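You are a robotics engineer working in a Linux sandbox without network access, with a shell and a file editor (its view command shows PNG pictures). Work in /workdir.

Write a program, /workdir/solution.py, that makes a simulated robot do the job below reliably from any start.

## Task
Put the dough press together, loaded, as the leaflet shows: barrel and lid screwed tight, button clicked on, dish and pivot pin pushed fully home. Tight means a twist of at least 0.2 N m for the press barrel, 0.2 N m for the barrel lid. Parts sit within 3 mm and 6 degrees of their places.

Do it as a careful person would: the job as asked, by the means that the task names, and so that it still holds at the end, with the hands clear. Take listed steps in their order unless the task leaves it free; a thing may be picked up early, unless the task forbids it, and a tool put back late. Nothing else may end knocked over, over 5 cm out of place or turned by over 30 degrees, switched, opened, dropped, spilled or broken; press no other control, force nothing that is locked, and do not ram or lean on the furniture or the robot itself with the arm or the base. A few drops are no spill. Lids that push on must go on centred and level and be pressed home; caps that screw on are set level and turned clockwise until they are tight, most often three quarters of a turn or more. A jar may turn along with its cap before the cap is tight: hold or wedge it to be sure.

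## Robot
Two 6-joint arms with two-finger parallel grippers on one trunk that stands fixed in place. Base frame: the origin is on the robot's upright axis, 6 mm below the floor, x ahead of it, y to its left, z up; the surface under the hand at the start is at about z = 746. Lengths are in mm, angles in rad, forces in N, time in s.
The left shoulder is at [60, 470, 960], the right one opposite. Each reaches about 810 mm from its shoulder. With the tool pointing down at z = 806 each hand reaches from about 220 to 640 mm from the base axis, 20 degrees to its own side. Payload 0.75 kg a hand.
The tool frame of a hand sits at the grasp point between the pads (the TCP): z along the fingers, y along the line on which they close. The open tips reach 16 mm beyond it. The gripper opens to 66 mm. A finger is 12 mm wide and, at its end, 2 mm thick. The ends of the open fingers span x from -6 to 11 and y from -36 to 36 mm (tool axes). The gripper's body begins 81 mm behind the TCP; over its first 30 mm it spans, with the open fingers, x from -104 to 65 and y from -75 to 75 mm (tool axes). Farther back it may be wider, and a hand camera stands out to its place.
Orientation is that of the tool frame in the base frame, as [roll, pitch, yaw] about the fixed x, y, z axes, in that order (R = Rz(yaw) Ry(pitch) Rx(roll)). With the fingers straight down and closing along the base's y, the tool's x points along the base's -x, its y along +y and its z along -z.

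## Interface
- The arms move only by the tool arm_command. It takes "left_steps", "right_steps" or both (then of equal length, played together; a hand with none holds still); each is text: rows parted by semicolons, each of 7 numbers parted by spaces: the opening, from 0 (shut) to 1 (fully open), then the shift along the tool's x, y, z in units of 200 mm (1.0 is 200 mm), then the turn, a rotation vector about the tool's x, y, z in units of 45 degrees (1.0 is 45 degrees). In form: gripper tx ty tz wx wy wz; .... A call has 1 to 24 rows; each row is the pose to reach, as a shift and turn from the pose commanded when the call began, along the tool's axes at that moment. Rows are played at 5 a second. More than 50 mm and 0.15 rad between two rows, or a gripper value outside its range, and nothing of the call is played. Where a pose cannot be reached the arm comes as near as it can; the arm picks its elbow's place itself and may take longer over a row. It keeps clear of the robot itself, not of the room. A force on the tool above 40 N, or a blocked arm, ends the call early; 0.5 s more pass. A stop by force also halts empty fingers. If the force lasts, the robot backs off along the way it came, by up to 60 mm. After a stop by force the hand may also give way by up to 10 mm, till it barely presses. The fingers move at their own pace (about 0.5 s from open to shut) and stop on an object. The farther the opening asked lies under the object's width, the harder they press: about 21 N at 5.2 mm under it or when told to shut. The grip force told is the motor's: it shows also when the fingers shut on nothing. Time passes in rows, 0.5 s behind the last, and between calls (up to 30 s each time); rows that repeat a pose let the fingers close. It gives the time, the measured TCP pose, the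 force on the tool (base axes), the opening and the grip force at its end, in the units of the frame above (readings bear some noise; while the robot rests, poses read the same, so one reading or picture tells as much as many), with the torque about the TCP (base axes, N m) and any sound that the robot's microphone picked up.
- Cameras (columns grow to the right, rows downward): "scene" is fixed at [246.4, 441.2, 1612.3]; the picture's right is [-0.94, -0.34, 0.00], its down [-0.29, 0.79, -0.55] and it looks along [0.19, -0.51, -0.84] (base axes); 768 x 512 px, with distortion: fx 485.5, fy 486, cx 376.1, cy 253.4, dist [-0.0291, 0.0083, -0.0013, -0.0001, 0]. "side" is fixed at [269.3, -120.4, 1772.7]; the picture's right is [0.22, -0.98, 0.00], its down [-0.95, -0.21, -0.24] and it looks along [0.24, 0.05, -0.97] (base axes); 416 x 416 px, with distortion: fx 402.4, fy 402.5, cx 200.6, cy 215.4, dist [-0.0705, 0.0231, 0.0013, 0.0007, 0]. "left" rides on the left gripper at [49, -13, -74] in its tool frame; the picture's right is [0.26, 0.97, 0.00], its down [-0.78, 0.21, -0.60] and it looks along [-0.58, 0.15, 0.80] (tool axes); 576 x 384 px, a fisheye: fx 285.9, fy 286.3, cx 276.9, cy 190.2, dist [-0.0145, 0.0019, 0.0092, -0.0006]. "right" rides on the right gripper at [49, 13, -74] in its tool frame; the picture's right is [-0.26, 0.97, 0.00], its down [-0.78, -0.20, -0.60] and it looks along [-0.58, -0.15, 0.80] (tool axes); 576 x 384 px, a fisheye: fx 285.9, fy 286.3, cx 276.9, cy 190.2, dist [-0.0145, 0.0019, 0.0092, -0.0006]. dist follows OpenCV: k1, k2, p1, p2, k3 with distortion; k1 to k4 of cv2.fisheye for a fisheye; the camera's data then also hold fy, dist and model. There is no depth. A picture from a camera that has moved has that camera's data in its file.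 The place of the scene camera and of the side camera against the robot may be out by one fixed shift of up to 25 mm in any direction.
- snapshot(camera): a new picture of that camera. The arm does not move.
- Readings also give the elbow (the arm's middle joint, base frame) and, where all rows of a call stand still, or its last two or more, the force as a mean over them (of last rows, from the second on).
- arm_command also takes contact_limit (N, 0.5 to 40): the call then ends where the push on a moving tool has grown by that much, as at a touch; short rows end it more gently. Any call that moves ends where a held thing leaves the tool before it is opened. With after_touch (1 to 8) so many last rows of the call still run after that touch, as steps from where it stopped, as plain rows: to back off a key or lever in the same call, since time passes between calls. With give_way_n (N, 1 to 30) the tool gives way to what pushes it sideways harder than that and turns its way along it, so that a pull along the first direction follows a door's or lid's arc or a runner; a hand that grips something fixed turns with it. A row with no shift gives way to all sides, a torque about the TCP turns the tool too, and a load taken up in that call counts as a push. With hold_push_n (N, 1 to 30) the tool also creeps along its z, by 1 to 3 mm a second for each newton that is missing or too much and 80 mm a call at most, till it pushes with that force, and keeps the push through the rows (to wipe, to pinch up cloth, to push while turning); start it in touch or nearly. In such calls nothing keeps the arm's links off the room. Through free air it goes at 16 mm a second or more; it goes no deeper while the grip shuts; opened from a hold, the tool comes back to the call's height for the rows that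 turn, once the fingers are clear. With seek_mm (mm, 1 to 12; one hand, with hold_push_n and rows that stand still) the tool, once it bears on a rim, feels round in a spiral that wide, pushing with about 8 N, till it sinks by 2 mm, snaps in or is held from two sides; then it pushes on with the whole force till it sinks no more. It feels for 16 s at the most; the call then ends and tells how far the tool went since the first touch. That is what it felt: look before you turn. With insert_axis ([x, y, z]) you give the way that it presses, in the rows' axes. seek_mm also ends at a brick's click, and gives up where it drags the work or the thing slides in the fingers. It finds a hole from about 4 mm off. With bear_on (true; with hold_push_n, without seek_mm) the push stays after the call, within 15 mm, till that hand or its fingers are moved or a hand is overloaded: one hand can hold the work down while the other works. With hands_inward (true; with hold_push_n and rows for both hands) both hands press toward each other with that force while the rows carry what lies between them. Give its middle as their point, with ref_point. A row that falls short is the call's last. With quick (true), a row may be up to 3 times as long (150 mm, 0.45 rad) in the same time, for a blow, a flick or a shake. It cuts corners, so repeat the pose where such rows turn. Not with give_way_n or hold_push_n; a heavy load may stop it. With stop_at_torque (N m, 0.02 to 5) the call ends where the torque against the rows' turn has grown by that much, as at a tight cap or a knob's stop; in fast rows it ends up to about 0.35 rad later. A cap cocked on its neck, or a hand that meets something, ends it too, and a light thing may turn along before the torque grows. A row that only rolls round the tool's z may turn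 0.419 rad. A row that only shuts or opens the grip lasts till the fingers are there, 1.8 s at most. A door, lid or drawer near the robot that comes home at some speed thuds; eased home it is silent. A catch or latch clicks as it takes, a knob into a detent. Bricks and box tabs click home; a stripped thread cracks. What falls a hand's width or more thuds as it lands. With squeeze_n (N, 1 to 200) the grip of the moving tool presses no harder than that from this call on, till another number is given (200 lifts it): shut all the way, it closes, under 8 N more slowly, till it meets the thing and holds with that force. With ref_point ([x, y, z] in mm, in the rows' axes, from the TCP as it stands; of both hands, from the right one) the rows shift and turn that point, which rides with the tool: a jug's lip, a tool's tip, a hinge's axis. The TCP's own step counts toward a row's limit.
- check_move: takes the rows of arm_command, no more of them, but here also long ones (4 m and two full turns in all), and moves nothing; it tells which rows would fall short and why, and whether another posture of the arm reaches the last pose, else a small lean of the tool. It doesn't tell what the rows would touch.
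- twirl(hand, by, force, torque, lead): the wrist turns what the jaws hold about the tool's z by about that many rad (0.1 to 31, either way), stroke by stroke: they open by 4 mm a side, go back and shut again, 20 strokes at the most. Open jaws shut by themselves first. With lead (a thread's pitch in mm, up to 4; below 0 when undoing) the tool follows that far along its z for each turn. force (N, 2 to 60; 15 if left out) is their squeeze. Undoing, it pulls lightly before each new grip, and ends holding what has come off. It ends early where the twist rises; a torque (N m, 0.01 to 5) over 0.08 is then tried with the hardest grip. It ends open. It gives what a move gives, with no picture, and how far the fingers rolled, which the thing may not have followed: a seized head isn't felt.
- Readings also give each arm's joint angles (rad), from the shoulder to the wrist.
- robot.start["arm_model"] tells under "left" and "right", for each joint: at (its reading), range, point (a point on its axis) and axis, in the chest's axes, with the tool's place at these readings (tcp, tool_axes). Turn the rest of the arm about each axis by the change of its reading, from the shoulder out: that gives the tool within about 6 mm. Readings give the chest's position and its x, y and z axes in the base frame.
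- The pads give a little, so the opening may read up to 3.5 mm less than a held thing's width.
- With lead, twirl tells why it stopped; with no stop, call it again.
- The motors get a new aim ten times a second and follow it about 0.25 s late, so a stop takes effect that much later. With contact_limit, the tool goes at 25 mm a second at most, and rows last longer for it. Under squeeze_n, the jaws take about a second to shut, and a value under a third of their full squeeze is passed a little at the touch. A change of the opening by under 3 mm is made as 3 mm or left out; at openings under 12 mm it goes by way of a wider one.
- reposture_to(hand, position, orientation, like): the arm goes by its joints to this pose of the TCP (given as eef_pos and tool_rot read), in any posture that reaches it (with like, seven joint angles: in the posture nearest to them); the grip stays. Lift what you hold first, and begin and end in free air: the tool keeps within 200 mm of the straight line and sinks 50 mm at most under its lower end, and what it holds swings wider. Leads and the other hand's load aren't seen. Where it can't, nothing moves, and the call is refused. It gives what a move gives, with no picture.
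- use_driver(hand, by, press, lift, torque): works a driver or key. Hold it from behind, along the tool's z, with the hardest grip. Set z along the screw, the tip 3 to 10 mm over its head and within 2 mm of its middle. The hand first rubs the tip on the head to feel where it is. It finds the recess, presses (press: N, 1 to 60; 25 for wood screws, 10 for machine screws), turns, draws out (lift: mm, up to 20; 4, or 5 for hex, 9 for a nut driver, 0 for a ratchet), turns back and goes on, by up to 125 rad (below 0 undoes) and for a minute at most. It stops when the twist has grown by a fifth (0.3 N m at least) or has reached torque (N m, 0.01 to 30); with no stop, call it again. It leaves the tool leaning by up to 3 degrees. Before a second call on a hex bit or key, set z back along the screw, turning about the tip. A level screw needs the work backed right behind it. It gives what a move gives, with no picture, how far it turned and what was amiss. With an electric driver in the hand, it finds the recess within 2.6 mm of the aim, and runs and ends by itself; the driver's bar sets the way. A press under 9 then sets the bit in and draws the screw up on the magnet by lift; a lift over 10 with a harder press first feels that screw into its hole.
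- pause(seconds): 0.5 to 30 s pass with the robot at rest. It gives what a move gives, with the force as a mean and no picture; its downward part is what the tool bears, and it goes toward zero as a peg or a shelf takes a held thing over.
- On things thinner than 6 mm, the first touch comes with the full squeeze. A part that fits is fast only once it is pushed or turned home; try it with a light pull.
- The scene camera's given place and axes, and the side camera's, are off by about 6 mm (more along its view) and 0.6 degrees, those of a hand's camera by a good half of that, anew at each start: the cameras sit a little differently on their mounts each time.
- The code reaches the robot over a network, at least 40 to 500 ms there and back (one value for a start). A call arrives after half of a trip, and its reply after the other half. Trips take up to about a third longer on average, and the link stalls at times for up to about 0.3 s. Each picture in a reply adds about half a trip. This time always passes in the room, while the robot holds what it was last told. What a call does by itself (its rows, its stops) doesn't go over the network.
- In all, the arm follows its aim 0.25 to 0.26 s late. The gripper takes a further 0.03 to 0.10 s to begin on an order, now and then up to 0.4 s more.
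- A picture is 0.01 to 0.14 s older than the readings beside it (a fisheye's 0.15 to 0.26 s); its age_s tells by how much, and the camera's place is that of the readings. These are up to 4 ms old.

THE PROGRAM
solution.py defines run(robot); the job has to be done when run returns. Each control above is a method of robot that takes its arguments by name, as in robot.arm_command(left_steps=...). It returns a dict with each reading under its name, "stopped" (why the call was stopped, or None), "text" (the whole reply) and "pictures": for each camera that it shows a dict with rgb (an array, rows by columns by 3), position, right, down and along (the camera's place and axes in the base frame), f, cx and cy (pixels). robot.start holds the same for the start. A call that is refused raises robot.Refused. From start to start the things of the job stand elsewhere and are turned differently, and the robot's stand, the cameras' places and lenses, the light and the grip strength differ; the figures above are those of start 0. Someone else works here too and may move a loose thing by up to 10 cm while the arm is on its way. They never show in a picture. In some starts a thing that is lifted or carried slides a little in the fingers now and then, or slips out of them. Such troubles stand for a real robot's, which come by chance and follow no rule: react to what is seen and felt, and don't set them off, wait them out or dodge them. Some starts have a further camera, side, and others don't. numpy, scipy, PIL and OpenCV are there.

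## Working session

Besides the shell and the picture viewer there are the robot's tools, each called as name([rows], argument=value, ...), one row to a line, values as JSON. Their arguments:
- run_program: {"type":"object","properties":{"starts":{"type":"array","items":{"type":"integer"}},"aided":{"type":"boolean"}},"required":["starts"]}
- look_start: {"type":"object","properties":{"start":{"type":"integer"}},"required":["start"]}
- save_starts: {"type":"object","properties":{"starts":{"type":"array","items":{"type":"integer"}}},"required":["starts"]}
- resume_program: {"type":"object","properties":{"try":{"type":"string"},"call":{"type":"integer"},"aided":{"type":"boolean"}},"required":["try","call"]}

Start 0 reads:
t: 0.0
left_eef_pos: [289.0, 25.8, 1043.8]
left_tool_rot: [3.127, -0.007, 3.141]
left_contact_force: [-0.5, -0.3, -1.2]
left_moment: [0.04, 0.04, -0.01]
left_gripper_width: 65.9
left_finger_force: 0.1
left_joint angles: [1.094, 0.557, 0.0, 0.81, 0.0, 1.791, 1.094]
left_elbow: [155.8, 284.2, 1183.0]
right_eef_pos: [295.0, -195.8, 1100.1]
right_tool_rot: [-3.135, -0.005, -3.141]
right_contact_force: [0.0, -0.5, -0.2]
right_moment: [0.0, -0.04, 0.01]
right_gripper_width: 65.9
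right_finger_force: 0.0
right_joint angles: [0.862, 0.021, 0.0, 1.412, 0.0, 1.717, 0.86]
right_elbow: [103.0, -420.1, 1259.0]
chest position: [0.0, -0.1, 959.9]
chest axes: [[1.0, 0.0, 0.0], [0.0, 1.0, 0.0], [0.0, 0.0, 1.0]]
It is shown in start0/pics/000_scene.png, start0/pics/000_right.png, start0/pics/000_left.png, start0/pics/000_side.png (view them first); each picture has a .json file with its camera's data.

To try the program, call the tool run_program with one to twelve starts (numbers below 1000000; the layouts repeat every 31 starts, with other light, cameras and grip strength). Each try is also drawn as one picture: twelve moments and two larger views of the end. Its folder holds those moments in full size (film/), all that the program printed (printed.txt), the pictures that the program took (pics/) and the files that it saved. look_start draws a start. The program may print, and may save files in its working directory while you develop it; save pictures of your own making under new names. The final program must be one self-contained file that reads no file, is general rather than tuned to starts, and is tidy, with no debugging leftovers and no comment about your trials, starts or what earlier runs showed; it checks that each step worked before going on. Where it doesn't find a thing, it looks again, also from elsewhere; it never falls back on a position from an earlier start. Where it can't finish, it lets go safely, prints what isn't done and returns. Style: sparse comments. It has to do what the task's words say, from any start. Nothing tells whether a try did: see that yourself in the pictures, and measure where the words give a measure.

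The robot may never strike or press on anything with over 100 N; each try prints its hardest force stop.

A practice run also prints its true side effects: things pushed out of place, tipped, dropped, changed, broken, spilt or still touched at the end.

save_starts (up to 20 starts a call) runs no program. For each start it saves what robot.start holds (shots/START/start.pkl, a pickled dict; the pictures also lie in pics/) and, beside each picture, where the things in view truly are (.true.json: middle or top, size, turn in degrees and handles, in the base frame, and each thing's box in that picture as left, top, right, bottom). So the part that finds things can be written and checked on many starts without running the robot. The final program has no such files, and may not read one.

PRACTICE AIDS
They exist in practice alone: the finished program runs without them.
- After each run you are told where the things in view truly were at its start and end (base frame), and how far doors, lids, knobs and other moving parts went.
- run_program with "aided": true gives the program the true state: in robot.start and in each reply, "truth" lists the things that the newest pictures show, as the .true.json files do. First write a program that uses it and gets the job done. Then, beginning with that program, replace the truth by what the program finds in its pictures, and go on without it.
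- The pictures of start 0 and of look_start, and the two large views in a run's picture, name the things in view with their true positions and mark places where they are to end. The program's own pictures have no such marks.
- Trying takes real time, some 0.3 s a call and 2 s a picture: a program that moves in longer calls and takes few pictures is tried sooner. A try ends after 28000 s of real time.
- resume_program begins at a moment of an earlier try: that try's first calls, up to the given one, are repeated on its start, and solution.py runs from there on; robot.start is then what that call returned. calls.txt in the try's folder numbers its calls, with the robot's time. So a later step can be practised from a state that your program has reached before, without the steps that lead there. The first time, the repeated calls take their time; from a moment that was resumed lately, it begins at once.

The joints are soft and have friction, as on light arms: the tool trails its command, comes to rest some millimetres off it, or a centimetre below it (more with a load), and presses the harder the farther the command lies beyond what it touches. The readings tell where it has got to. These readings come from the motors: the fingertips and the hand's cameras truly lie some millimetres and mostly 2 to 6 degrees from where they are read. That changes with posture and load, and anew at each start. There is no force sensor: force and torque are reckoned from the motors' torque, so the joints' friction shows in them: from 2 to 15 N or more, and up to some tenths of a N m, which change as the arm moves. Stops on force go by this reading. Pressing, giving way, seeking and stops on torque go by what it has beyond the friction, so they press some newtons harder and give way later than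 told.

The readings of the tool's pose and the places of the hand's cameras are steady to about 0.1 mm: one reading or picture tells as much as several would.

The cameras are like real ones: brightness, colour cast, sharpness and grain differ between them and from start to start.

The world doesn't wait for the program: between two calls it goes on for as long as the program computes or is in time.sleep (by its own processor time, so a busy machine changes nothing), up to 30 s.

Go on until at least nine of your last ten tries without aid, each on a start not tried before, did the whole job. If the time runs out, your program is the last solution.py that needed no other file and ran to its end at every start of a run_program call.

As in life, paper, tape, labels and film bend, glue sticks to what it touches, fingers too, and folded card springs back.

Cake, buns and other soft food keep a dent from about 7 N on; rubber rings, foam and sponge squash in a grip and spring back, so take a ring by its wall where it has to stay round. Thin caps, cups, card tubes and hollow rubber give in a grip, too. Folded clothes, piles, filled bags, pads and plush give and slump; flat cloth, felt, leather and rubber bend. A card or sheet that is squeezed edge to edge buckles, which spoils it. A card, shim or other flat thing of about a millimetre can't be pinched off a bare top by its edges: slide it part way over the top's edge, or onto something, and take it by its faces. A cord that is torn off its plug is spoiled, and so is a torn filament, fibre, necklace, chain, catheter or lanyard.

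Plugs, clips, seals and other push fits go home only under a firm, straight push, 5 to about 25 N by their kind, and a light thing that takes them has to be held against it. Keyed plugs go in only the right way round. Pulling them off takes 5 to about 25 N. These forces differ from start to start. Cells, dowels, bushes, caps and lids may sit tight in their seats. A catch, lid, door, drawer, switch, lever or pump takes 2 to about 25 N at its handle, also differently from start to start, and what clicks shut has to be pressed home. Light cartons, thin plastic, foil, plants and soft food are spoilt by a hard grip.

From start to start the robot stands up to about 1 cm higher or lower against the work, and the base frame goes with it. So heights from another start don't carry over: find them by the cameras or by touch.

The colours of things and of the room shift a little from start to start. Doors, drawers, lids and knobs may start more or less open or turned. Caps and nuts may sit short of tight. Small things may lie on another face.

```bash
cd /workdir; ls -laR . | head -60; cat start0/pics/*.json; nproc; free -g; python3 -c "import cv2, numpy, scipy; print(cv2.__version__, numpy.__version__, scipy.__version__)"; pip list 2>/dev/null
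```

```text
.:
total 16
drwxr-xr-x  4 agent agent 4096 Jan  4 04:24 .
drwxr-xr-x 22 root  root  4096 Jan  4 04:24 ..
drwxr-xr-x  2 agent agent 4096 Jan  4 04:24 pics
drwxr-xr-x  3 agent agent 4096 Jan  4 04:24 start0

./pics:
total 8
drwxr-xr-x 2 agent agent 4096 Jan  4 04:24 .
drwxr-xr-x 4 agent agent 4096 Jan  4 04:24 ..

./start0:
total 12
drwxr-xr-x 3 agent agent 4096 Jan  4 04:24 .
drwxr-xr-x 4 agent agent 4096 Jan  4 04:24 ..
drwxr-xr-x 2 agent agent 4096 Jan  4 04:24 pics

./start0/pics:
total 1472
drwxr-xr-x 2 agent agent   4096 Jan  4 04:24 .
drwxr-xr-x 3 agent agent   4096 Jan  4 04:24 ..
-rw-r--r-- 1 agent agent    271 Jan  1  1970 000_left.json
-rw-r--r-- 1 agent agent 355058 Jan  1  1970 000_left.png
-rw-r--r-- 1 agent agent    276 Jan  1  1970 000_right.json
-rw-r--r-- 1 agent agent 324412 Jan  1  1970 000_right.png
-rw-r--r-- 1 agent agent    277 Jan  1  1970 000_scene.json
-rw-r--r-- 1 agent agent 536761 Jan  1  1970 000_scene.png
-rw-r--r-- 1 agent agent    275 Jan  1  1970 000_side.json
-rw-r--r-- 1 agent agent 255711 Jan  1  1970 000_side.png
{"position": [242.0, 12.6, 1118.4], "right": [-0.2557, 0.9666, 0.0152], "down": [0.7801, 0.197, 0.5939], "along": [0.5712, 0.1637, -0.8044], "f": 285.9, "cx": 276.9, "cy": 190.2, "fy": 286.3, "dist": [-0.0145, 0.0019, 0.0092, -0.0006], "model": "fisheye", "age_s": 0.207}{"position": [246.3, -182.2, 1174.2], "right": [0.2557, 0.9667, -0.0093], "down": [0.7793, -0.2003, 0.5938], "along": [0.5722, -0.1591, -0.8046], "f": 285.9, "cx": 276.9, "cy": 190.2, "fy": 286.3, "dist": [-0.0145, 0.0019, 0.0092, -0.0006], "model": "fisheye", "age_s": 0.181}{"position": [246.4, 441.2, 1612.3], "right": [-0.9389, -0.3442, 0.0], "down": [-0.2883, 0.7864, -0.5463], "along": [0.1881, -0.5129, -0.8376], "f": 485.5, "cx": 376.1, "cy":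 253.4, "fy": 486.0, "dist": [-0.0291, 0.0083, -0.0013, -0.0001, 0], "model": "radial", "age_s": 0.022}{"position": [269.3, -120.4, 1772.7], "right": [0.2194, -0.9756, 0.0], "down": [-0.9465, -0.2128, -0.2428], "along": [0.2368, 0.0533, -0.9701], "f": 402.4, "cx": 200.6, "cy": 215.4, "fy": 402.5, "dist": [-0.0705, 0.0231, 0.0013, 0.0007, 0], "model": "radial", "age_s": 0.042}2
               total        used        free      shared  buff/cache   available
Mem:               3           0           3           0           0           3
Swap:              0           0           0
4.12.0 2.3.5 1.16.1
```

View /workdir/start0/pics/000_scene.png

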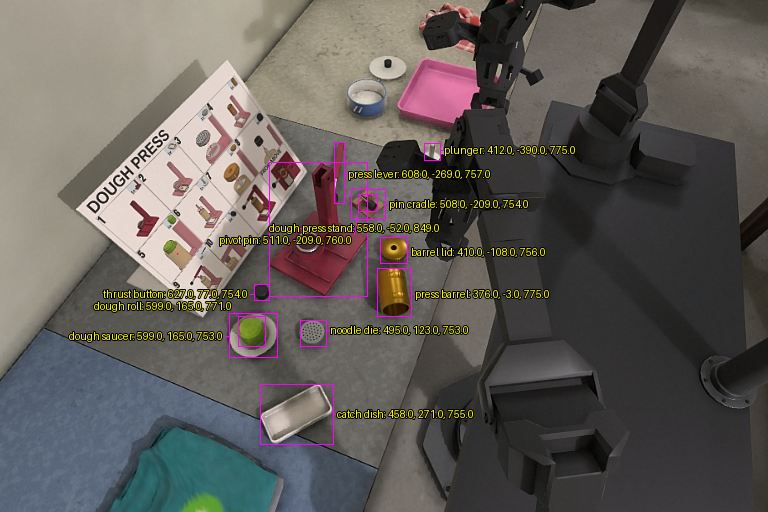

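View /workdir/start0/pics/000_right.png

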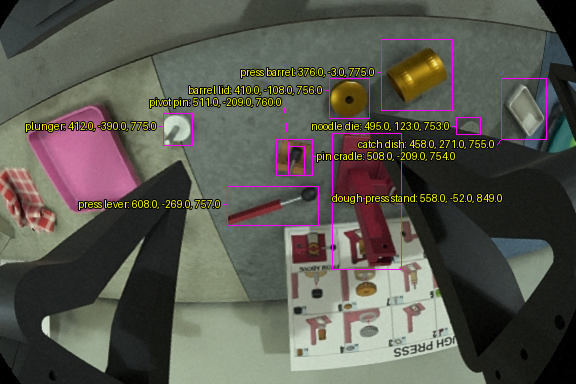

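View /workdir/start0/pics/000_left.png

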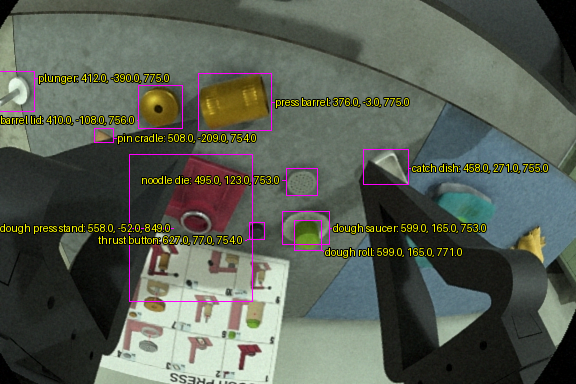

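View /workdir/start0/pics/000_side.png

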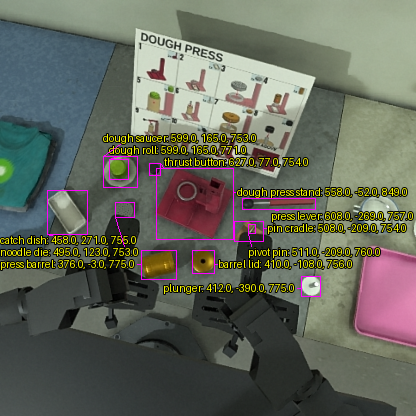

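save_starts(starts=[0,1,2,3,4,5,6,7,8,9,10,11,12,13,14,15,16,17,18,19])

```text
shots/0: start.pkl, pics/000_scene.true.json, pics/000_right.true.json, pics/000_left.true.json, pics/000_side.true.json
shots/1: start.pkl, pics/000_scene.true.json, pics/000_right.true.json, pics/000_left.true.json, pics/000_side.true.json
shots/2: start.pkl, pics/000_scene.true.json, pics/000_right.true.json, pics/000_left.true.json, pics/000_side.true.json
shots/3: start.pkl, pics/000_scene.true.json, pics/000_right.true.json, pics/000_left.true.json, pics/000_side.true.json
shots/4: start.pkl, pics/000_scene.true.json, pics/000_right.true.json, pics/000_left.true.json, pics/000_side.true.json
shots/5: start.pkl, pics/000_scene.true.json, pics/000_right.true.json, pics/000_left.true.json, pics/000_side.true.json
shots/6: start.pkl, pics/000_scene.true.json, pics/000_right.true.json, pics/000_left.true.json, pics/000_side.true.json
shots/7: start.pkl, pics/000_scene.true.json, pics/000_right.true.json, pics/000_left.true.json, pics/000_side.true.json
shots/8: start.pkl, pics/000_scene.true.json, pics/000_right.true.json, pics/000_left.true.json, pics/000_side.true.json
shots/9: start.pkl, pics/000_scene.true.json, pics/000_right.true.json, pics/000_left.true.json, pics/000_side.true.json
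shots/10: start.pkl, pics/000_scene.true.json, pics/000_right.true.json, pics/000_left.true.json, pics/000_side.true.json
shots/11: start.pkl, pics/000_scene.true.json, pics/000_right.true.json, pics/000_left.true.json, pics/000_side.true.json
shots/12: start.pkl, pics/000_scene.true.json, pics/000_right.true.json, pics/000_left.true.json, pics/000_side.true.json
shots/13: start.pkl, pics/000_scene.true.json, pics/000_right.true.json, pics/000_left.true.json, pics/000_side.true.json
shots/14: start.pkl, pics/000_scene.true.json, pics/000_right.true.json, pics/000_left.true.json, pics/000_side.true.json
shots/15: start.pkl, pics/000_scene.true.json, pics/000_right.true.json, pics/000_left.true.json, pics/000_side.true.json
shots/16: start.pkl, pics/000_scene.true.json, pics/000_right.true.json, pics/000_left.true.json, pics/000_side.true.json
shots/17: start.pkl, pics/000_scene.true.json, pics/000_right.true.json, pics/000_left.true.json, pics/000_side.true.json
shots/18: start.pkl, pics/000_scene.true.json, pics/000_right.true.json, pics/000_left.true.json, pics/000_side.true.json
shots/19: start.pkl, pics/000_scene.true.json, pics/000_right.true.json, pics/000_left.true.json, pics/000_side.true.json
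```

```bash
cd /workdir; ls shots shots/0 shots/0/pics; cat shots/0/pics/*scene.true.json; python3 -c "
import pickle
d=pickle.load(open('shots/0/start.pkl','rb'))
for k,v in d.items():
    if k!='pictures': print(k, v)
for k,v in d['pictures'].items(): print(k,{a:b for a,b in v.items() if a!='rgb'})
"; which gcc g++ cc; python3 --version; python3 -c "help('modules')" 2>/dev/null | head -80
```

```text
shots:
0
1
10
11
12
13
14
15
16
17
18
19
2
3
4
5
6
7
8
9

shots/0:
pics
start.pkl

shots/0/pics:
000_left.json
000_left.png
000_left.true.json
000_right.json
000_right.png
000_right.true.json
000_scene.json
000_scene.png
000_scene.true.json
000_side.json
000_side.png
000_side.true.json
{"time_s": 0.0, "things": [{"name": "dough press stand", "centre": [558.0, -52.0, 849.0], "size": [165.0, 140.0, 206.0], "yaw": -101.0, "tilt": 0, "foot_top_z": [746.0, 952.0], "box": [269, 162, 367, 296]}, {"name": "catch dish", "centre": [458.0, 271.0, 755.0], "size": [56.0, 115.0, 17.0], "yaw": -40.0, "tilt": 0, "foot_top_z": [746.0, 763.0], "box": [260, 384, 333, 444]}, {"name": "noodle die", "centre": [495.0, 123.0, 753.0], "size": [49.0, 49.0, 14.0], "yaw": 66.0, "tilt": 0, "foot_top_z": [746.0, 761.0], "box": [300, 320, 326, 346]}, {"name": "dough roll", "centre": [599.0, 165.0, 771.0], "size": [44.0, 43.0, 40.0], "yaw": -88.0, "tilt": 0, "foot_top_z": [751.0, 791.0], "box": [238, 316, 265, 346]}, {"name": "plunger", "centre": [412.0, -390.0, 775.0], "size": [49.0, 49.0, 57.0], "yaw": 133.0, "tilt": 0, "foot_top_z": [746.0, 803.0], "box": [424, 143, 440, 160]}, {"name": "press lever", "centre": [608.0, -269.0, 757.0], "size": [191.0, 28.0, 28.0], "yaw": -75.0, "tilt": 2, "foot_top_z": [740.0, 775.0], "box": [334, 142, 344, 203]}, {"name": "pivot pin", "centre": [511.0, -209.0, 760.0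], "size": [20.0, 20.0, 51.0], "yaw": -115.0, "tilt": 90, "foot_top_z": [749.0, 772.0], "box": [358, 194, 377, 211]}, {"name": "press barrel", "centre": [376.0, -3.0, 775.0], "size": [58.0, 58.0, 76.0], "yaw": 116.0, "tilt": 90, "foot_top_z": [746.0, 804.0], "box": [377, 268, 411, 316]}, {"name": "barrel lid", "centre": [410.0, -108.0, 756.0], "size": [58.0, 58.0, 19.0], "yaw": 169.0, "tilt": 0, "foot_top_z": [746.0, 765.0], "box": [380, 237, 407, 263]}, {"name": "thrust button", "centre": [627.0, 77.0, 754.0], "size": [29.0, 29.0, 16.0], "yaw": 144.0, "tilt": 0, "foot_top_z": [746.0, 763.0], "box": [254, 284, 269, 300]}, {"name": "pin cradle", "centre": [508.0, -209.0, 754.0], "size": [50.0, 60.0, 16.0], "yaw": -114.0, "tilt": 0, "foot_top_z": [746.0, 762.0], "box": [351, 189, 385, 219]}, {"name": "dough saucer", "centre": [599.0, 165.0, 753.0], "size": [90.0, 90.0, 13.0], "yaw": -88.0, "tilt": 0, "foot_top_z": [746.0, 759.0], "box": [229, 313, 277, 357]}]}stopped None
text t: 0.0
left_eef_pos: [289.0, 25.8, 1043.8]
left_tool_rot: [3.127, -0.007, 3.141]
left_contact_force: [-0.5, -0.3, -1.2]
left_moment: [0.04, 0.04, -0.01]
left_gripper_width: 65.9
left_finger_force: 0.1
left_joint angles: [1.094, 0.557, 0.0, 0.81, 0.0, 1.791, 1.094]
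left_elbow: [155.8, 284.2, 1183.0]
right_eef_pos: [295.0, -195.8, 1100.1]
right_tool_rot: [-3.135, -0.005, -3.141]
right_contact_force: [0.0, -0.5, -0.2]
right_moment: [0.0, -0.04, 0.01]
right_gripper_width: 65.9
right_finger_force: 0.0
right_joint angles: [0.862, 0.021, 0.0, 1.412, 0.0, 1.717, 0.86]
right_elbow: [103.0, -420.1, 1259.0]
chest position: [0.0, -0.1, 959.9]
chest axes: [[1.0, 0.0, 0.0], [0.0, 1.0, 0.0], [0.0, 0.0, 1.0]]
t 0.0
left_eef_pos [289.0, 25.8, 1043.8]
left_tool_rot [3.127, -0.007, 3.141]
left_contact_force [-0.5, -0.3, -1.2]
left_moment [0.04, 0.04, -0.01]
left_gripper_width 65.9
left_finger_force 0.1
left_joint angles [1.094, 0.557, 0.0, 0.81, 0.0, 1.791, 1.094]
left_elbow [155.8, 284.2, 1183.0]
right_eef_pos [295.0, -195.8, 1100.1]
right_tool_rot [-3.135, -0.005, -3.141]
right_contact_force [0.0, -0.5, -0.2]
right_moment [0.0, -0.04, 0.01]
right_gripper_width 65.9
right_finger_force 0.0
right_joint angles [0.862, 0.021, 0.0, 1.412, 0.0, 1.717, 0.86]
right_elbow [103.0, -420.1, 1259.0]
chest position [0.0, -0.1, 959.9]
chest axes [[1.0, 0.0, 0.0], [0.0, 1.0, 0.0], [0.0, 0.0, 1.0]]
arm_model {'left': {'at': [1.0945, 0.55728, 0.0, 0.81053, 0.00052, 1.79001, 1.09397], 'range': [[-3.05433, 3.05433], [-1.81514, 1.22173], [0.0, 0.0], [0.03491, 3.10669], [-3.05433, 3.05433], [-1.8326, 2.19911], [-3.05433, 3.05433]], 'point': [[60.0, 470.0, -48.0], [60.0, 470.0, 0.0], [60.0, 470.0, 0.0], [155.9, 284.1, 223.1], [245.7, 110.0, 263.4], [290.6, 22.9, 283.5], [289.8, 24.4, 178.8]], 'axis': [[0.0, 0.0, -1.0], [0.8887, 0.4585, 0.0], [0.0, 0.0, 0.0], [0.8887, 0.4585, 0.0], [-0.4491, 0.8705, -0.2015], [0.8888, 0.4584, -0.0005], [0.0079, -0.0143, 0.9999]], 'slides': [False, False, False, False, False, False, False], 'tcp': [289.1, 25.8, 83.8], 'tool_axes': [[-1.0,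 -0.0002, 0.0071], [-0.0001, 0.9999, 0.0143], [-0.0071, 0.0143, -0.9999]]}, 'right': {'at': [0.86254, 0.02077, 0.0, 1.41267, -0.00017, 1.7181, 0.86097], 'range': [[-3.05433, 3.05433], [-1.81514, 1.22173], [0.0, 0.0], [0.03491, 3.10669], [-3.05433, 3.05433], [-1.8326, 2.19911], [-3.05433, 3.05433]], 'point': [[60.0, -470.0, -48.1], [60.0, -470.0, 0.0], [60.0, -470.0, 0.0], [102.8, -420.1, 298.7], [231.6, -269.6, 326.1], [296.1, -194.4, 339.8], [295.4, -195.1, 235.1]], 'axis': [[0.0, 0.0, 1.0], [-0.7595, 0.6505, 0.0], [0.0, 0.0, 0.0], [-0.7595, 0.6505, 0.0], [0.6443, 0.7524, 0.137], [-0.7595, 0.6505, -0.0001], [-0.0063, -0.0076, -1.0]], 'slides': [False, False, False, False, False, False, False], 'tcp': [294.9, -195.9, 140.1], 'tool_axes': [[-1.0, -0.0007, 0.0055], [-0.0008, 1.0, -0.0076], [-0.0055, -0.0076, -1.0]]}}
scene {'position': array([ 246.4,  441.2, 1612.3]), 'right': array([-0.9389, -0.3442,  0.    ]), 'down': array([-0.2883,  0.7864, -0.5463]), 'along': array([ 0.1881, -0.5129, -0.8376]), 'f': 485.5, 'cx': 376.1, 'cy': 253.4, 'fy': 486.0, 'dist': array([-0.0291,  0.0083, -0.0013, -0.0001,  0.    ]), 'model': 'radial', 'age_s': 0.022}
right {'position': array([ 246.3, -182.2, 1174.2]), 'right': array([ 0.2557,  0.9667, -0.0093]), 'down': array([ 0.7793, -0.2003,  0.5938]), 'along': array([ 0.5722, -0.1591, -0.8046]), 'f': 285.9, 'cx': 276.9, 'cy': 190.2, 'fy': 286.3, 'dist': array([-0.0145,  0.0019,  0.0092, -0.0006]), 'model': 'fisheye', 'age_s': 0.181}
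left {'position': array([ 242. ,   12.6, 1118.4]), 'right': array([-0.2557,  0.9666,  0.0152]), 'down': array([0.7801, 0.197 , 0.5939]), 'along': array([ 0.5712,  0.1637, -0.8044]), 'f': 285.9, 'cx': 276.9, 'cy': 190.2, 'fy': 286.3, 'dist': array([-0.0145,  0.0019,  0.0092, -0.0006]), 'model': 'fisheye', 'age_s': 0.207}
side {'position': array([ 269.3, -120.4, 1772.7]), 'right': array([ 0.2194, -0.9756,  0.    ]), 'down': array([-0.9465, -0.2128, -0.2428]), 'along': array([ 0.2368,  0.0533, -0.9701]), 'f': 402.4, 'cx': 200.6, 'cy': 215.4, 'fy': 402.5, 'dist': array([-0.0705,  0.0231,  0.0013,  0.0007,  0.    ]), 'model': 'radial', 'age_s': 0.042}
Python 3.13.15

Please wait a moment while I gather a list of all available modules...

OpenGL              _stat               fcntl               readline
PIL                 _statistics         filecmp             reprlib
__future__          _string             fileinput           resource
__hello__           _strptime           fnmatch             rlcompleter
__phello__          _struct             fractions           robot_link
_abc                _suggestions        fsspec              runpy
_aix_support        _symtable           ftplib              sched
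_android_support    _sysconfig          functools           scipy
_apple_support      _sysconfigdata__linux_x86_64-linux-gnu gc                  secrets
_ast                _testbuffer         genericpath         select
_asyncio            _testcapi           getopt              selectors
_bisect             _testclinic         getpass             shelve
_blake2             _testclinic_limited gettext             shlex
_bz2                _testexternalinspection glfw                shutil
_codecs             _testimportmultiple glob                signal
_codecs_cn          _testinternalcapi   graphlib            site
_codecs_hk          _testlimitedcapi    grp                 smtplib
_codecs_iso2022     _testmultiphase     gzip                socket
_codecs_jp          _testsinglephase    hashlib             socketserver
_codecs_kr          _thread             heapq               sqlite3
_codecs_tw          _threading_local    hmac                sre_compile
_collections        _tokenize           html                sre_constants
_collections_abc    _tracemalloc        http                sre_parse
_colorize           _typing             idlelib             ssl
_compat_pickle      _uuid               imaplib             stat
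_compression        _warnings           importlib           statistics
_contextvars        _weakref            importlib_resources string
_csv                _weakrefset         inspect             stringprep
_ctypes             _xxtestfuzz         io                  struct
_ctypes_test        _zoneinfo           ipaddress           subprocess
_curses             abc                 itertools           symtable
_curses_panel       absl                json                sys
_datetime           antigravity         keyword             sysconfig
_dbm                argparse            linecache           syslog
_decimal            array               locale              tabnanny
_elementtree        ast                 logging             tarfile
_functools          asyncio             lzma                tempfile
_gdbm               atexit              mailbox             termios
_hashlib            base64              marshal             test
_heapq              bdb                 math                textwrap
_imp                binascii            mimetypes           this
_interpchannels     bisect              mmap                threading
_interpqueues       builtins            modulefinder        time
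_interpreters       bz2                 mujoco              timeit
_io                 cProfile            multiprocessing     tkinter
_ios_support        calendar            netrc               token
_json               cmath               ntpath              tokenize
_locale             cmd                 nturl2path          tomllib
_lsprof             code                numbers             trace
_lzma               codecs              numpy               traceback
_markupbase         codeop              opcode              tracemalloc
_md5                collections         operator            tty
_multibytecodec     colorsys            optparse            turtle
_multiprocessing    compileall          os                  turtledemo
_opcode             concurrent          pathlib             types
_opcode_metadata    configparser        pdb                 typing
_operator           contextlib          pickle              typing_extensions
_osx_support        contextvars         pickletools         unicodedata
_pickle             copy                pkgutil             unittest
_posixshmem         copyreg             platform            urllib
_posixsubprocess    csv                 plistlib            uuid
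_py_abc             ctypes              poplib              venv
_pydatetime         curses              posix               warnings
_pydecimal          cv2                 posixpath           wave
_pyio               dataclasses         pprint              weakref
_pylong             datetime            profile             webbrowser
_pyrepl             dbm                 pstats              wsgiref
_queue              decimal             pty                 xml
_random             difflib             pwd                 xmlrpc
_sha1               dis                 py_compile          xxlimited
_sha2               doctest             pyclbr              xxlimited_35
_sha3               email               pydoc               xxsubtype
_signal             encodings           pydoc_data          zipapp
_sitebuiltins       ensurepip           pyexpat             zipfile
_socket             enum                queue               zipimport
_sqlite3            errno               quopri              zipp
_sre                etils               random              zlibwhich: no gcc in (/usr/local/sbin:/usr/local/bin:/usr/sbin:/usr/bin:/sbin:/bin)
which: no g++ in (/usr/local/sbin:/usr/local/bin:/usr/sbin:/usr/bin:/sbin:/bin)
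which: no cc in (/usr/local/sbin:/usr/local/bin:/usr/sbin:/usr/bin:/sbin:/bin)
```

save_starts(starts=[20,21,22,23,24,25,26,27,28,29,30,31,32,33,34,35,36,37,38,39])

```text
shots/20: start.pkl, pics/000_scene.true.json, pics/000_right.true.json, pics/000_left.true.json, pics/000_side.true.json
shots/21: start.pkl, pics/000_scene.true.json, pics/000_right.true.json, pics/000_left.true.json, pics/000_side.true.json
shots/22: start.pkl, pics/000_scene.true.json, pics/000_right.true.json, pics/000_left.true.json, pics/000_side.true.json
shots/23: start.pkl, pics/000_scene.true.json, pics/000_right.true.json, pics/000_left.true.json, pics/000_side.true.json
shots/24: start.pkl, pics/000_scene.true.json, pics/000_right.true.json, pics/000_left.true.json, pics/000_side.true.json
shots/25: start.pkl, pics/000_scene.true.json, pics/000_right.true.json, pics/000_left.true.json, pics/000_side.true.json
shots/26: start.pkl, pics/000_scene.true.json, pics/000_right.true.json, pics/000_left.true.json, pics/000_side.true.json
shots/27: start.pkl, pics/000_scene.true.json, pics/000_right.true.json, pics/000_left.true.json, pics/000_side.true.json
shots/28: start.pkl, pics/000_scene.true.json, pics/000_right.true.json, pics/000_left.true.json, pics/000_side.true.json
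shots/29: start.pkl, pics/000_scene.true.json, pics/000_right.true.json, pics/000_left.true.json, pics/000_side.true.json
shots/30: start.pkl, pics/000_scene.true.json, pics/000_right.true.json, pics/000_left.true.json, pics/000_side.true.json
shots/31: start.pkl, pics/000_scene.true.json, pics/000_right.true.json, pics/000_left.true.json, pics/000_side.true.json
shots/32: start.pkl, pics/000_scene.true.json, pics/000_right.true.json, pics/000_left.true.json, pics/000_side.true.json
shots/33: start.pkl, pics/000_scene.true.json, pics/000_right.true.json, pics/000_left.true.json, pics/000_side.true.json
shots/34: start.pkl, pics/000_scene.true.json, pics/000_right.true.json, pics/000_left.true.json, pics/000_side.true.json
shots/35: start.pkl, pics/000_scene.true.json, pics/000_right.true.json, pics/000_left.true.json, pics/000_side.true.json
shots/36: start.pkl, pics/000_scene.true.json, pics/000_right.true.json, pics/000_left.true.json, pics/000_side.true.json
shots/37: start.pkl, pics/000_scene.true.json, pics/000_right.true.json, pics/000_left.true.json, pics/000_side.true.json
shots/38: start.pkl, pics/000_scene.true.json, pics/000_right.true.json, pics/000_left.true.json, pics/000_side.true.json
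shots/39: start.pkl, pics/000_scene.true.json, pics/000_right.true.json, pics/000_left.true.json, pics/000_side.true.json
```

```bash
cd /workdir; mkdir -p tools v; cat > tools/mont.py <<'E'
import sys,cv2,numpy as np
def mont(files,cols,out,scale=1.0,labels=None):
    ims=[cv2.imread(f) if isinstance(f,str) else f for f in files]
    h=max(i.shape[0] for i in ims);w=max(i.shape[1] for i in ims)
    rows=(len(ims)+cols-1)//cols
    M=np.zeros((rows*h,cols*w,3),np.uint8)
    for k,i in enumerate(ims):
        i=i.copy()
        if labels: cv2.putText(i,str(labels[k]),(4,16),0,0.55,(0,255,255),1,cv2.LINE_AA)
        M[k//cols*h:k//cols*h+i.shape[0],k%cols*w:k%cols*w+i.shape[1]]=i
    if scale!=1: M=cv2.resize(M,None,fx=scale,fy=scale,interpolation=cv2.INTER_CUBIC if scale>1 else cv2.INTER_AREA)
    cv2.imwrite(out,M)
if __name__=='__main__':
    mont(sys.argv[4:],int(sys.argv[2]),sys.argv[1],float(sys.argv[3]),[f.split('/')[-1][:-4] for f in sys.argv[4:]])
E
python3 -c "
import sys; sys.path.insert(0,'tools')
from mont import mont
mont([f'shots/{i}/pics/000_scene.png' for i in range(1,7)],2,'v/m.png',1,list(range(1,7)))
"
python3 - <<'E'
import json,glob,pickle
for s in range(20):
    T={}
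    for f in glob.glob(f'/workdir/shots/{s}/pics/*.true.json'):
        for t in json.load(open(f))['things']: T[t['name']]=t
    d=pickle.load(open(f'/workdir/shots/{s}/start.pkl','rb'))
    print(s,list(d['pictures']),d['pictures']['scene']['position'],d['left_eef_pos'],d['right_eef_pos'])
    if s<6:
      for n in sorted(T): t=T[n];print('   ',n,t['centre'],t['size'],t['yaw'],t['tilt'],t['foot_top_z'])
E
```

```text
0 ['scene', 'right', 'left', 'side'] [ 246.4  441.2 1612.3] [289.0, 25.8, 1043.8] [295.0, -195.8, 1100.1]
    barrel lid [410.0, -108.0, 756.0] [58.0, 58.0, 19.0] 169.0 0 [746.0, 765.0]
    catch dish [458.0, 271.0, 755.0] [56.0, 115.0, 17.0] -40.0 0 [746.0, 763.0]
    dough press stand [558.0, -52.0, 849.0] [165.0, 140.0, 206.0] -101.0 0 [746.0, 952.0]
    dough roll [599.0, 165.0, 771.0] [44.0, 43.0, 40.0] -88.0 0 [751.0, 791.0]
    dough saucer [599.0, 165.0, 753.0] [90.0, 90.0, 13.0] -88.0 0 [746.0, 759.0]
    noodle die [495.0, 123.0, 753.0] [49.0, 49.0, 14.0] 66.0 0 [746.0, 761.0]
    pin cradle [508.0, -209.0, 754.0] [50.0, 60.0, 16.0] -114.0 0 [746.0, 762.0]
    pivot pin [511.0, -209.0, 760.0] [20.0, 20.0, 51.0] -115.0 90 [749.0, 772.0]
    plunger [412.0, -390.0, 775.0] [49.0, 49.0, 57.0] 133.0 0 [746.0, 803.0]
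    press barrel [376.0, -3.0, 775.0] [58.0, 58.0, 76.0] 116.0 90 [746.0, 804.0]
    press lever [608.0, -269.0, 757.0] [191.0, 28.0, 28.0] -75.0 2 [740.0, 775.0]
    thrust button [627.0, 77.0, 754.0] [29.0, 29.0, 16.0] 144.0 0 [746.0, 763.0]
1 ['scene', 'right', 'left', 'side'] [ 179.7 -924.  1529.6] [330.8, 127.7, 1006.8] [334.9, -113.5, 1019.8]
    barrel lid [265.0, -144.0, 744.0] [58.0, 58.0, 19.0] -89.0 0 [734.0, 753.0]
    blue tiffin tin [542.0, -358.0, 755.0] [103.0, 138.0, 42.0] 6.0 0 [734.0, 776.0]
    catch dish [336.0, 417.0, 743.0] [56.0, 115.0, 17.0] 70.0 0 [734.0, 751.0]
    dough press stand [454.0, 145.0, 837.0] [165.0, 140.0, 206.0] -36.0 0 [734.0, 940.0]
    dough roll [475.0, 403.0, 759.0] [44.0, 43.0, 40.0] -81.0 0 [739.0, 779.0]
    dough saucer [475.0, 403.0, 741.0] [90.0, 90.0, 13.0] -81.0 0 [734.0, 747.0]
    leaflet [726.0, 107.0, 867.0] [420.0, 193.0, 265.0] -83.0 0 [734.0, 999.0]
    noodle die [281.0, 46.0, 741.0] [49.0, 49.0, 14.0] 34.0 0 [734.0, 749.0]
    pin cradle [431.0, -95.0, 742.0] [50.0, 60.0, 16.0] -83.0 0 [734.0, 750.0]
    pivot pin [433.0, -94.0, 748.0] [20.0, 20.0, 51.0] -84.0 90 [736.0, 760.0]
    plunger [328.0, -47.0, 763.0] [49.0, 49.0, 57.0] -103.0 0 [734.0, 791.0]
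    press barrel [238.0, 292.0, 763.0] [58.0, 58.0, 76.0] -14.0 90 [734.0, 792.0]
    press lever [507.0, -109.0, 745.0] [191.0, 28.0, 28.0] -78.0 2 [728.0, 763.0]
    thrust button [606.0, -121.0, 742.0] [29.0, 29.0, 16.0] 138.0 0 [734.0, 751.0]
2 ['scene', 'right', 'left', 'side'] [ 269.3  574.3 1556.7] [343.2, 87.1, 996.1] [346.8, -234.2, 1073.7]
    barrel lid [357.0, -194.0, 757.0] [58.0, 58.0, 19.0] 122.0 0 [747.0, 766.0]
    catch dish [509.0, 222.0, 756.0] [56.0, 115.0, 17.0] -85.0 0 [747.0, 764.0]
    dough press stand [506.0, 50.0, 850.0] [165.0, 140.0, 206.0] -79.0 0 [747.0, 953.0]
    dough roll [627.0, 330.0, 772.0] [44.0, 43.0, 40.0] -107.0 0 [752.0, 792.0]
    noodle die [361.0, 18.0, 755.0] [49.0, 49.0, 14.0] -51.0 0 [747.0, 762.0]
    pin cradle [556.0, -219.0, 755.0] [50.0, 60.0, 16.0] -119.0 0 [747.0, 763.0]
    pink tray [422.0, -498.0, 762.0] [225.0, 220.0, 30.0] -93.0 0 [747.0, 777.0]
    pivot pin [559.0, -219.0, 761.0] [20.0, 20.0, 51.0] -120.0 90 [750.0, 773.0]
    plunger [425.0, -95.0, 776.0] [49.0, 49.0, 57.0] -1.0 0 [747.0, 804.0]
    press barrel [668.0, 106.0, 776.0] [58.0, 58.0, 76.0] 60.0 90 [747.0, 805.0]
    press lever [646.0, -95.0, 759.0] [191.0, 28.0, 28.0] -97.0 2 [741.0, 776.0]
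    thrust button [361.0, 188.0, 756.0] [29.0, 29.0, 16.0] 142.0 0 [747.0, 764.0]
3 ['scene', 'right', 'left', 'side'] [-101.5 -279.9 1471.6] [420.2, 293.3, 1036.5] [346.6, -72.3, 1027.2]
    barrel lid [411.0, -94.0, 758.0] [58.0, 58.0, 19.0] 22.0 0 [748.0, 767.0]
    catch dish [317.0, 337.0, 757.0] [56.0, 115.0, 17.0] -101.0 0 [748.0, 765.0]
    dough press stand [478.0, 78.0, 851.0] [165.0, 140.0, 206.0] -113.0 0 [748.0, 954.0]
    dough roll [470.0, 469.0, 773.0] [44.0, 43.0, 40.0] -81.0 0 [753.0, 793.0]
    dough saucer [470.0, 469.0, 755.0] [90.0, 90.0, 13.0] -81.0 0 [748.0, 761.0]
    leaflet [785.0, 196.0, 881.0] [420.0, 193.0, 265.0] -93.0 0 [748.0, 1014.0]
    noodle die [448.0, 322.0, 756.0] [49.0, 49.0, 14.0] 70.0 0 [748.0, 763.0]
    pin cradle [531.0, -103.0, 756.0] [50.0, 60.0, 16.0] -74.0 0 [748.0, 764.0]
    pink tray [458.0, -397.0, 763.0] [225.0, 220.0, 30.0] -83.0 0 [748.0, 778.0]
    pivot pin [533.0, -102.0, 762.0] [20.0, 20.0, 51.0] -75.0 90 [751.0, 774.0]
    plunger [329.0, 77.0, 777.0] [49.0, 49.0, 57.0] -89.0 0 [748.0, 805.0]
    press barrel [576.0, 358.0, 777.0] [58.0, 58.0, 76.0] 70.0 90 [748.0, 806.0]
    press lever [635.0, -22.0, 760.0] [191.0, 28.0, 28.0] -84.0 2 [742.0, 777.0]
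    thrust button [340.0, -27.0, 757.0] [29.0, 29.0, 16.0] 124.0 0 [748.0, 765.0]
4 ['scene', 'right', 'left', 'side'] [ 193.   789.4 1368. ] [325.9, 139.0, 1007.0] [332.2, -120.8, 981.2]
    barrel lid [464.0, -76.0, 741.0] [58.0, 58.0, 19.0] 65.0 0 [732.0, 751.0]
    catch dish [423.0, 331.0, 740.0] [56.0, 115.0, 17.0] 158.0 0 [732.0, 749.0]
    dough press stand [474.0, 119.0, 835.0] [165.0, 140.0, 206.0] -156.0 0 [732.0, 938.0]
    dough roll [557.0, 281.0, 757.0] [44.0, 43.0, 40.0] -96.0 0 [737.0, 777.0]
    dough saucer [557.0, 281.0, 738.0] [90.0, 90.0, 13.0] -96.0 0 [732.0, 745.0]
    noodle die [318.0, 210.0, 739.0] [49.0, 49.0, 14.0] 140.0 0 [732.0, 746.0]
    pin cradle [324.0, -197.0, 740.0] [50.0, 60.0, 16.0] -100.0 0 [732.0, 748.0]
    pivot pin [327.0, -196.0, 746.0] [20.0, 20.0, 51.0] -101.0 90 [734.0, 757.0]
    plunger [332.0, -106.0, 760.0] [49.0, 49.0, 57.0] 17.0 0 [732.0, 789.0]
    press barrel [648.0, 35.0, 761.0] [58.0, 58.0, 76.0] -93.0 90 [732.0, 789.0]
    press lever [610.0, -126.0, 743.0] [191.0, 28.0, 28.0] -89.0 2 [726.0, 760.0]
    thrust button [377.0, -46.0, 740.0] [29.0, 29.0, 16.0] 82.0 0 [732.0, 748.0]
5 ['scene', 'right', 'left', 'side'] [-122.9 -313.9 1545.8] [351.3, 227.5, 1076.2] [340.6, -97.6, 1031.8]
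    barrel lid [273.0, -168.0, 753.0] [58.0, 58.0, 19.0] 11.0 0 [744.0, 763.0]
    catch dish [521.0, 240.0, 752.0] [56.0, 115.0, 17.0] 94.0 0 [744.0, 761.0]
    dough press stand [428.0, 53.0, 847.0] [165.0, 140.0, 206.0] 84.0 0 [744.0, 950.0]
    dough roll [462.0, 365.0, 769.0] [44.0, 43.0, 40.0] -96.0 0 [749.0, 789.0]
    dough saucer [462.0, 365.0, 750.0] [90.0, 90.0, 13.0] -96.0 0 [744.0, 757.0]
    noodle die [342.0, 374.0, 751.0] [49.0, 49.0, 14.0] -101.0 0 [744.0, 758.0]
    pin cradle [454.0, -166.0, 752.0] [50.0, 60.0, 16.0] -125.0 0 [744.0, 760.0]
    pivot pin [456.0, -167.0, 758.0] [20.0, 20.0, 51.0] -126.0 90 [746.0, 769.0]
    plunger [297.0, 159.0, 772.0] [49.0, 49.0, 57.0] -87.0 0 [744.0, 801.0]
    press barrel [378.0, 245.0, 772.0] [58.0, 58.0, 76.0] -93.0 90 [744.0, 801.0]
    press lever [552.0, -161.0, 755.0] [191.0, 28.0, 28.0] -99.0 2 [738.0, 772.0]
    thrust button [275.0, 43.0, 752.0] [29.0, 29.0, 16.0] 93.0 0 [744.0, 760.0]
6 ['scene', 'right', 'left', 'side'] [ 623.9  554.7 1512.8] [286.8, 44.8, 1056.5] [307.2, -176.9, 1089.7]
7 ['scene', 'right', 'left', 'side'] [ 178.3  698.7 1447.3] [330.7, 127.6, 1055.3] [330.1, -128.8, 1042.4]
8 ['scene', 'right', 'left', 'side'] [ -25.7 -557.5 1923.5] [336.9, 109.6, 1049.9] [326.9, -135.6, 996.4]
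9 ['scene', 'right', 'left', 'side'] [ 337.4  724.8 1488.7] [269.5, 108.2, 1083.1] [275.9, -90.0, 1073.4]
10 ['scene', 'right', 'left', 'side'] [ 720.3  452.8 1605.5] [340.7, 98.1, 997.7] [345.2, -235.7, 1048.3]
11 ['scene', 'right', 'left', 'side'] [ 707.3  475.7 1528.5] [353.5, 12.5, 985.0] [372.7, -360.4, 1051.7]
12 ['scene', 'right', 'left', 'side'] [-107.5 -192.7 1626.7] [414.8, 267.4, 1031.1] [339.9, -99.0, 1030.5]
13 ['scene', 'right', 'left', 'side'] [ 358.3  717.4 1389.9] [283.2, 64.5, 1052.9] [328.8, -259.2, 1066.5]
14 ['scene', 'right', 'left', 'side'] [ 727.8 -581.6 1441.6] [353.6, 15.8, 992.4] [346.2, -234.8, 1025.2]
15 ['scene', 'right', 'left', 'side'] [ 118.3 -984.4 1580.6] [426.0, 270.2, 1013.7] [344.4, -79.8, 991.0]
16 ['scene', 'right', 'left', 'side'] [ 683.1 -560.5 1347.5] [334.3, 117.0, 981.7] [336.5, -109.1, 1003.9]
17 ['scene', 'right', 'left', 'side'] [ 739.7 -361.7 1658.8] [261.1, 126.0, 1095.6] [271.8, -101.8, 1060.4]
18 ['scene', 'right', 'left', 'side'] [ 259.6 -654.5 1371.3] [331.3, 123.5, 984.3] [325.0, -141.0, 1027.4]
19 ['scene', 'right', 'left', 'side'] [  54.7 -369.4 1588.6] [331.7, 123.2, 984.2] [367.0, -200.5, 1009.7]
```

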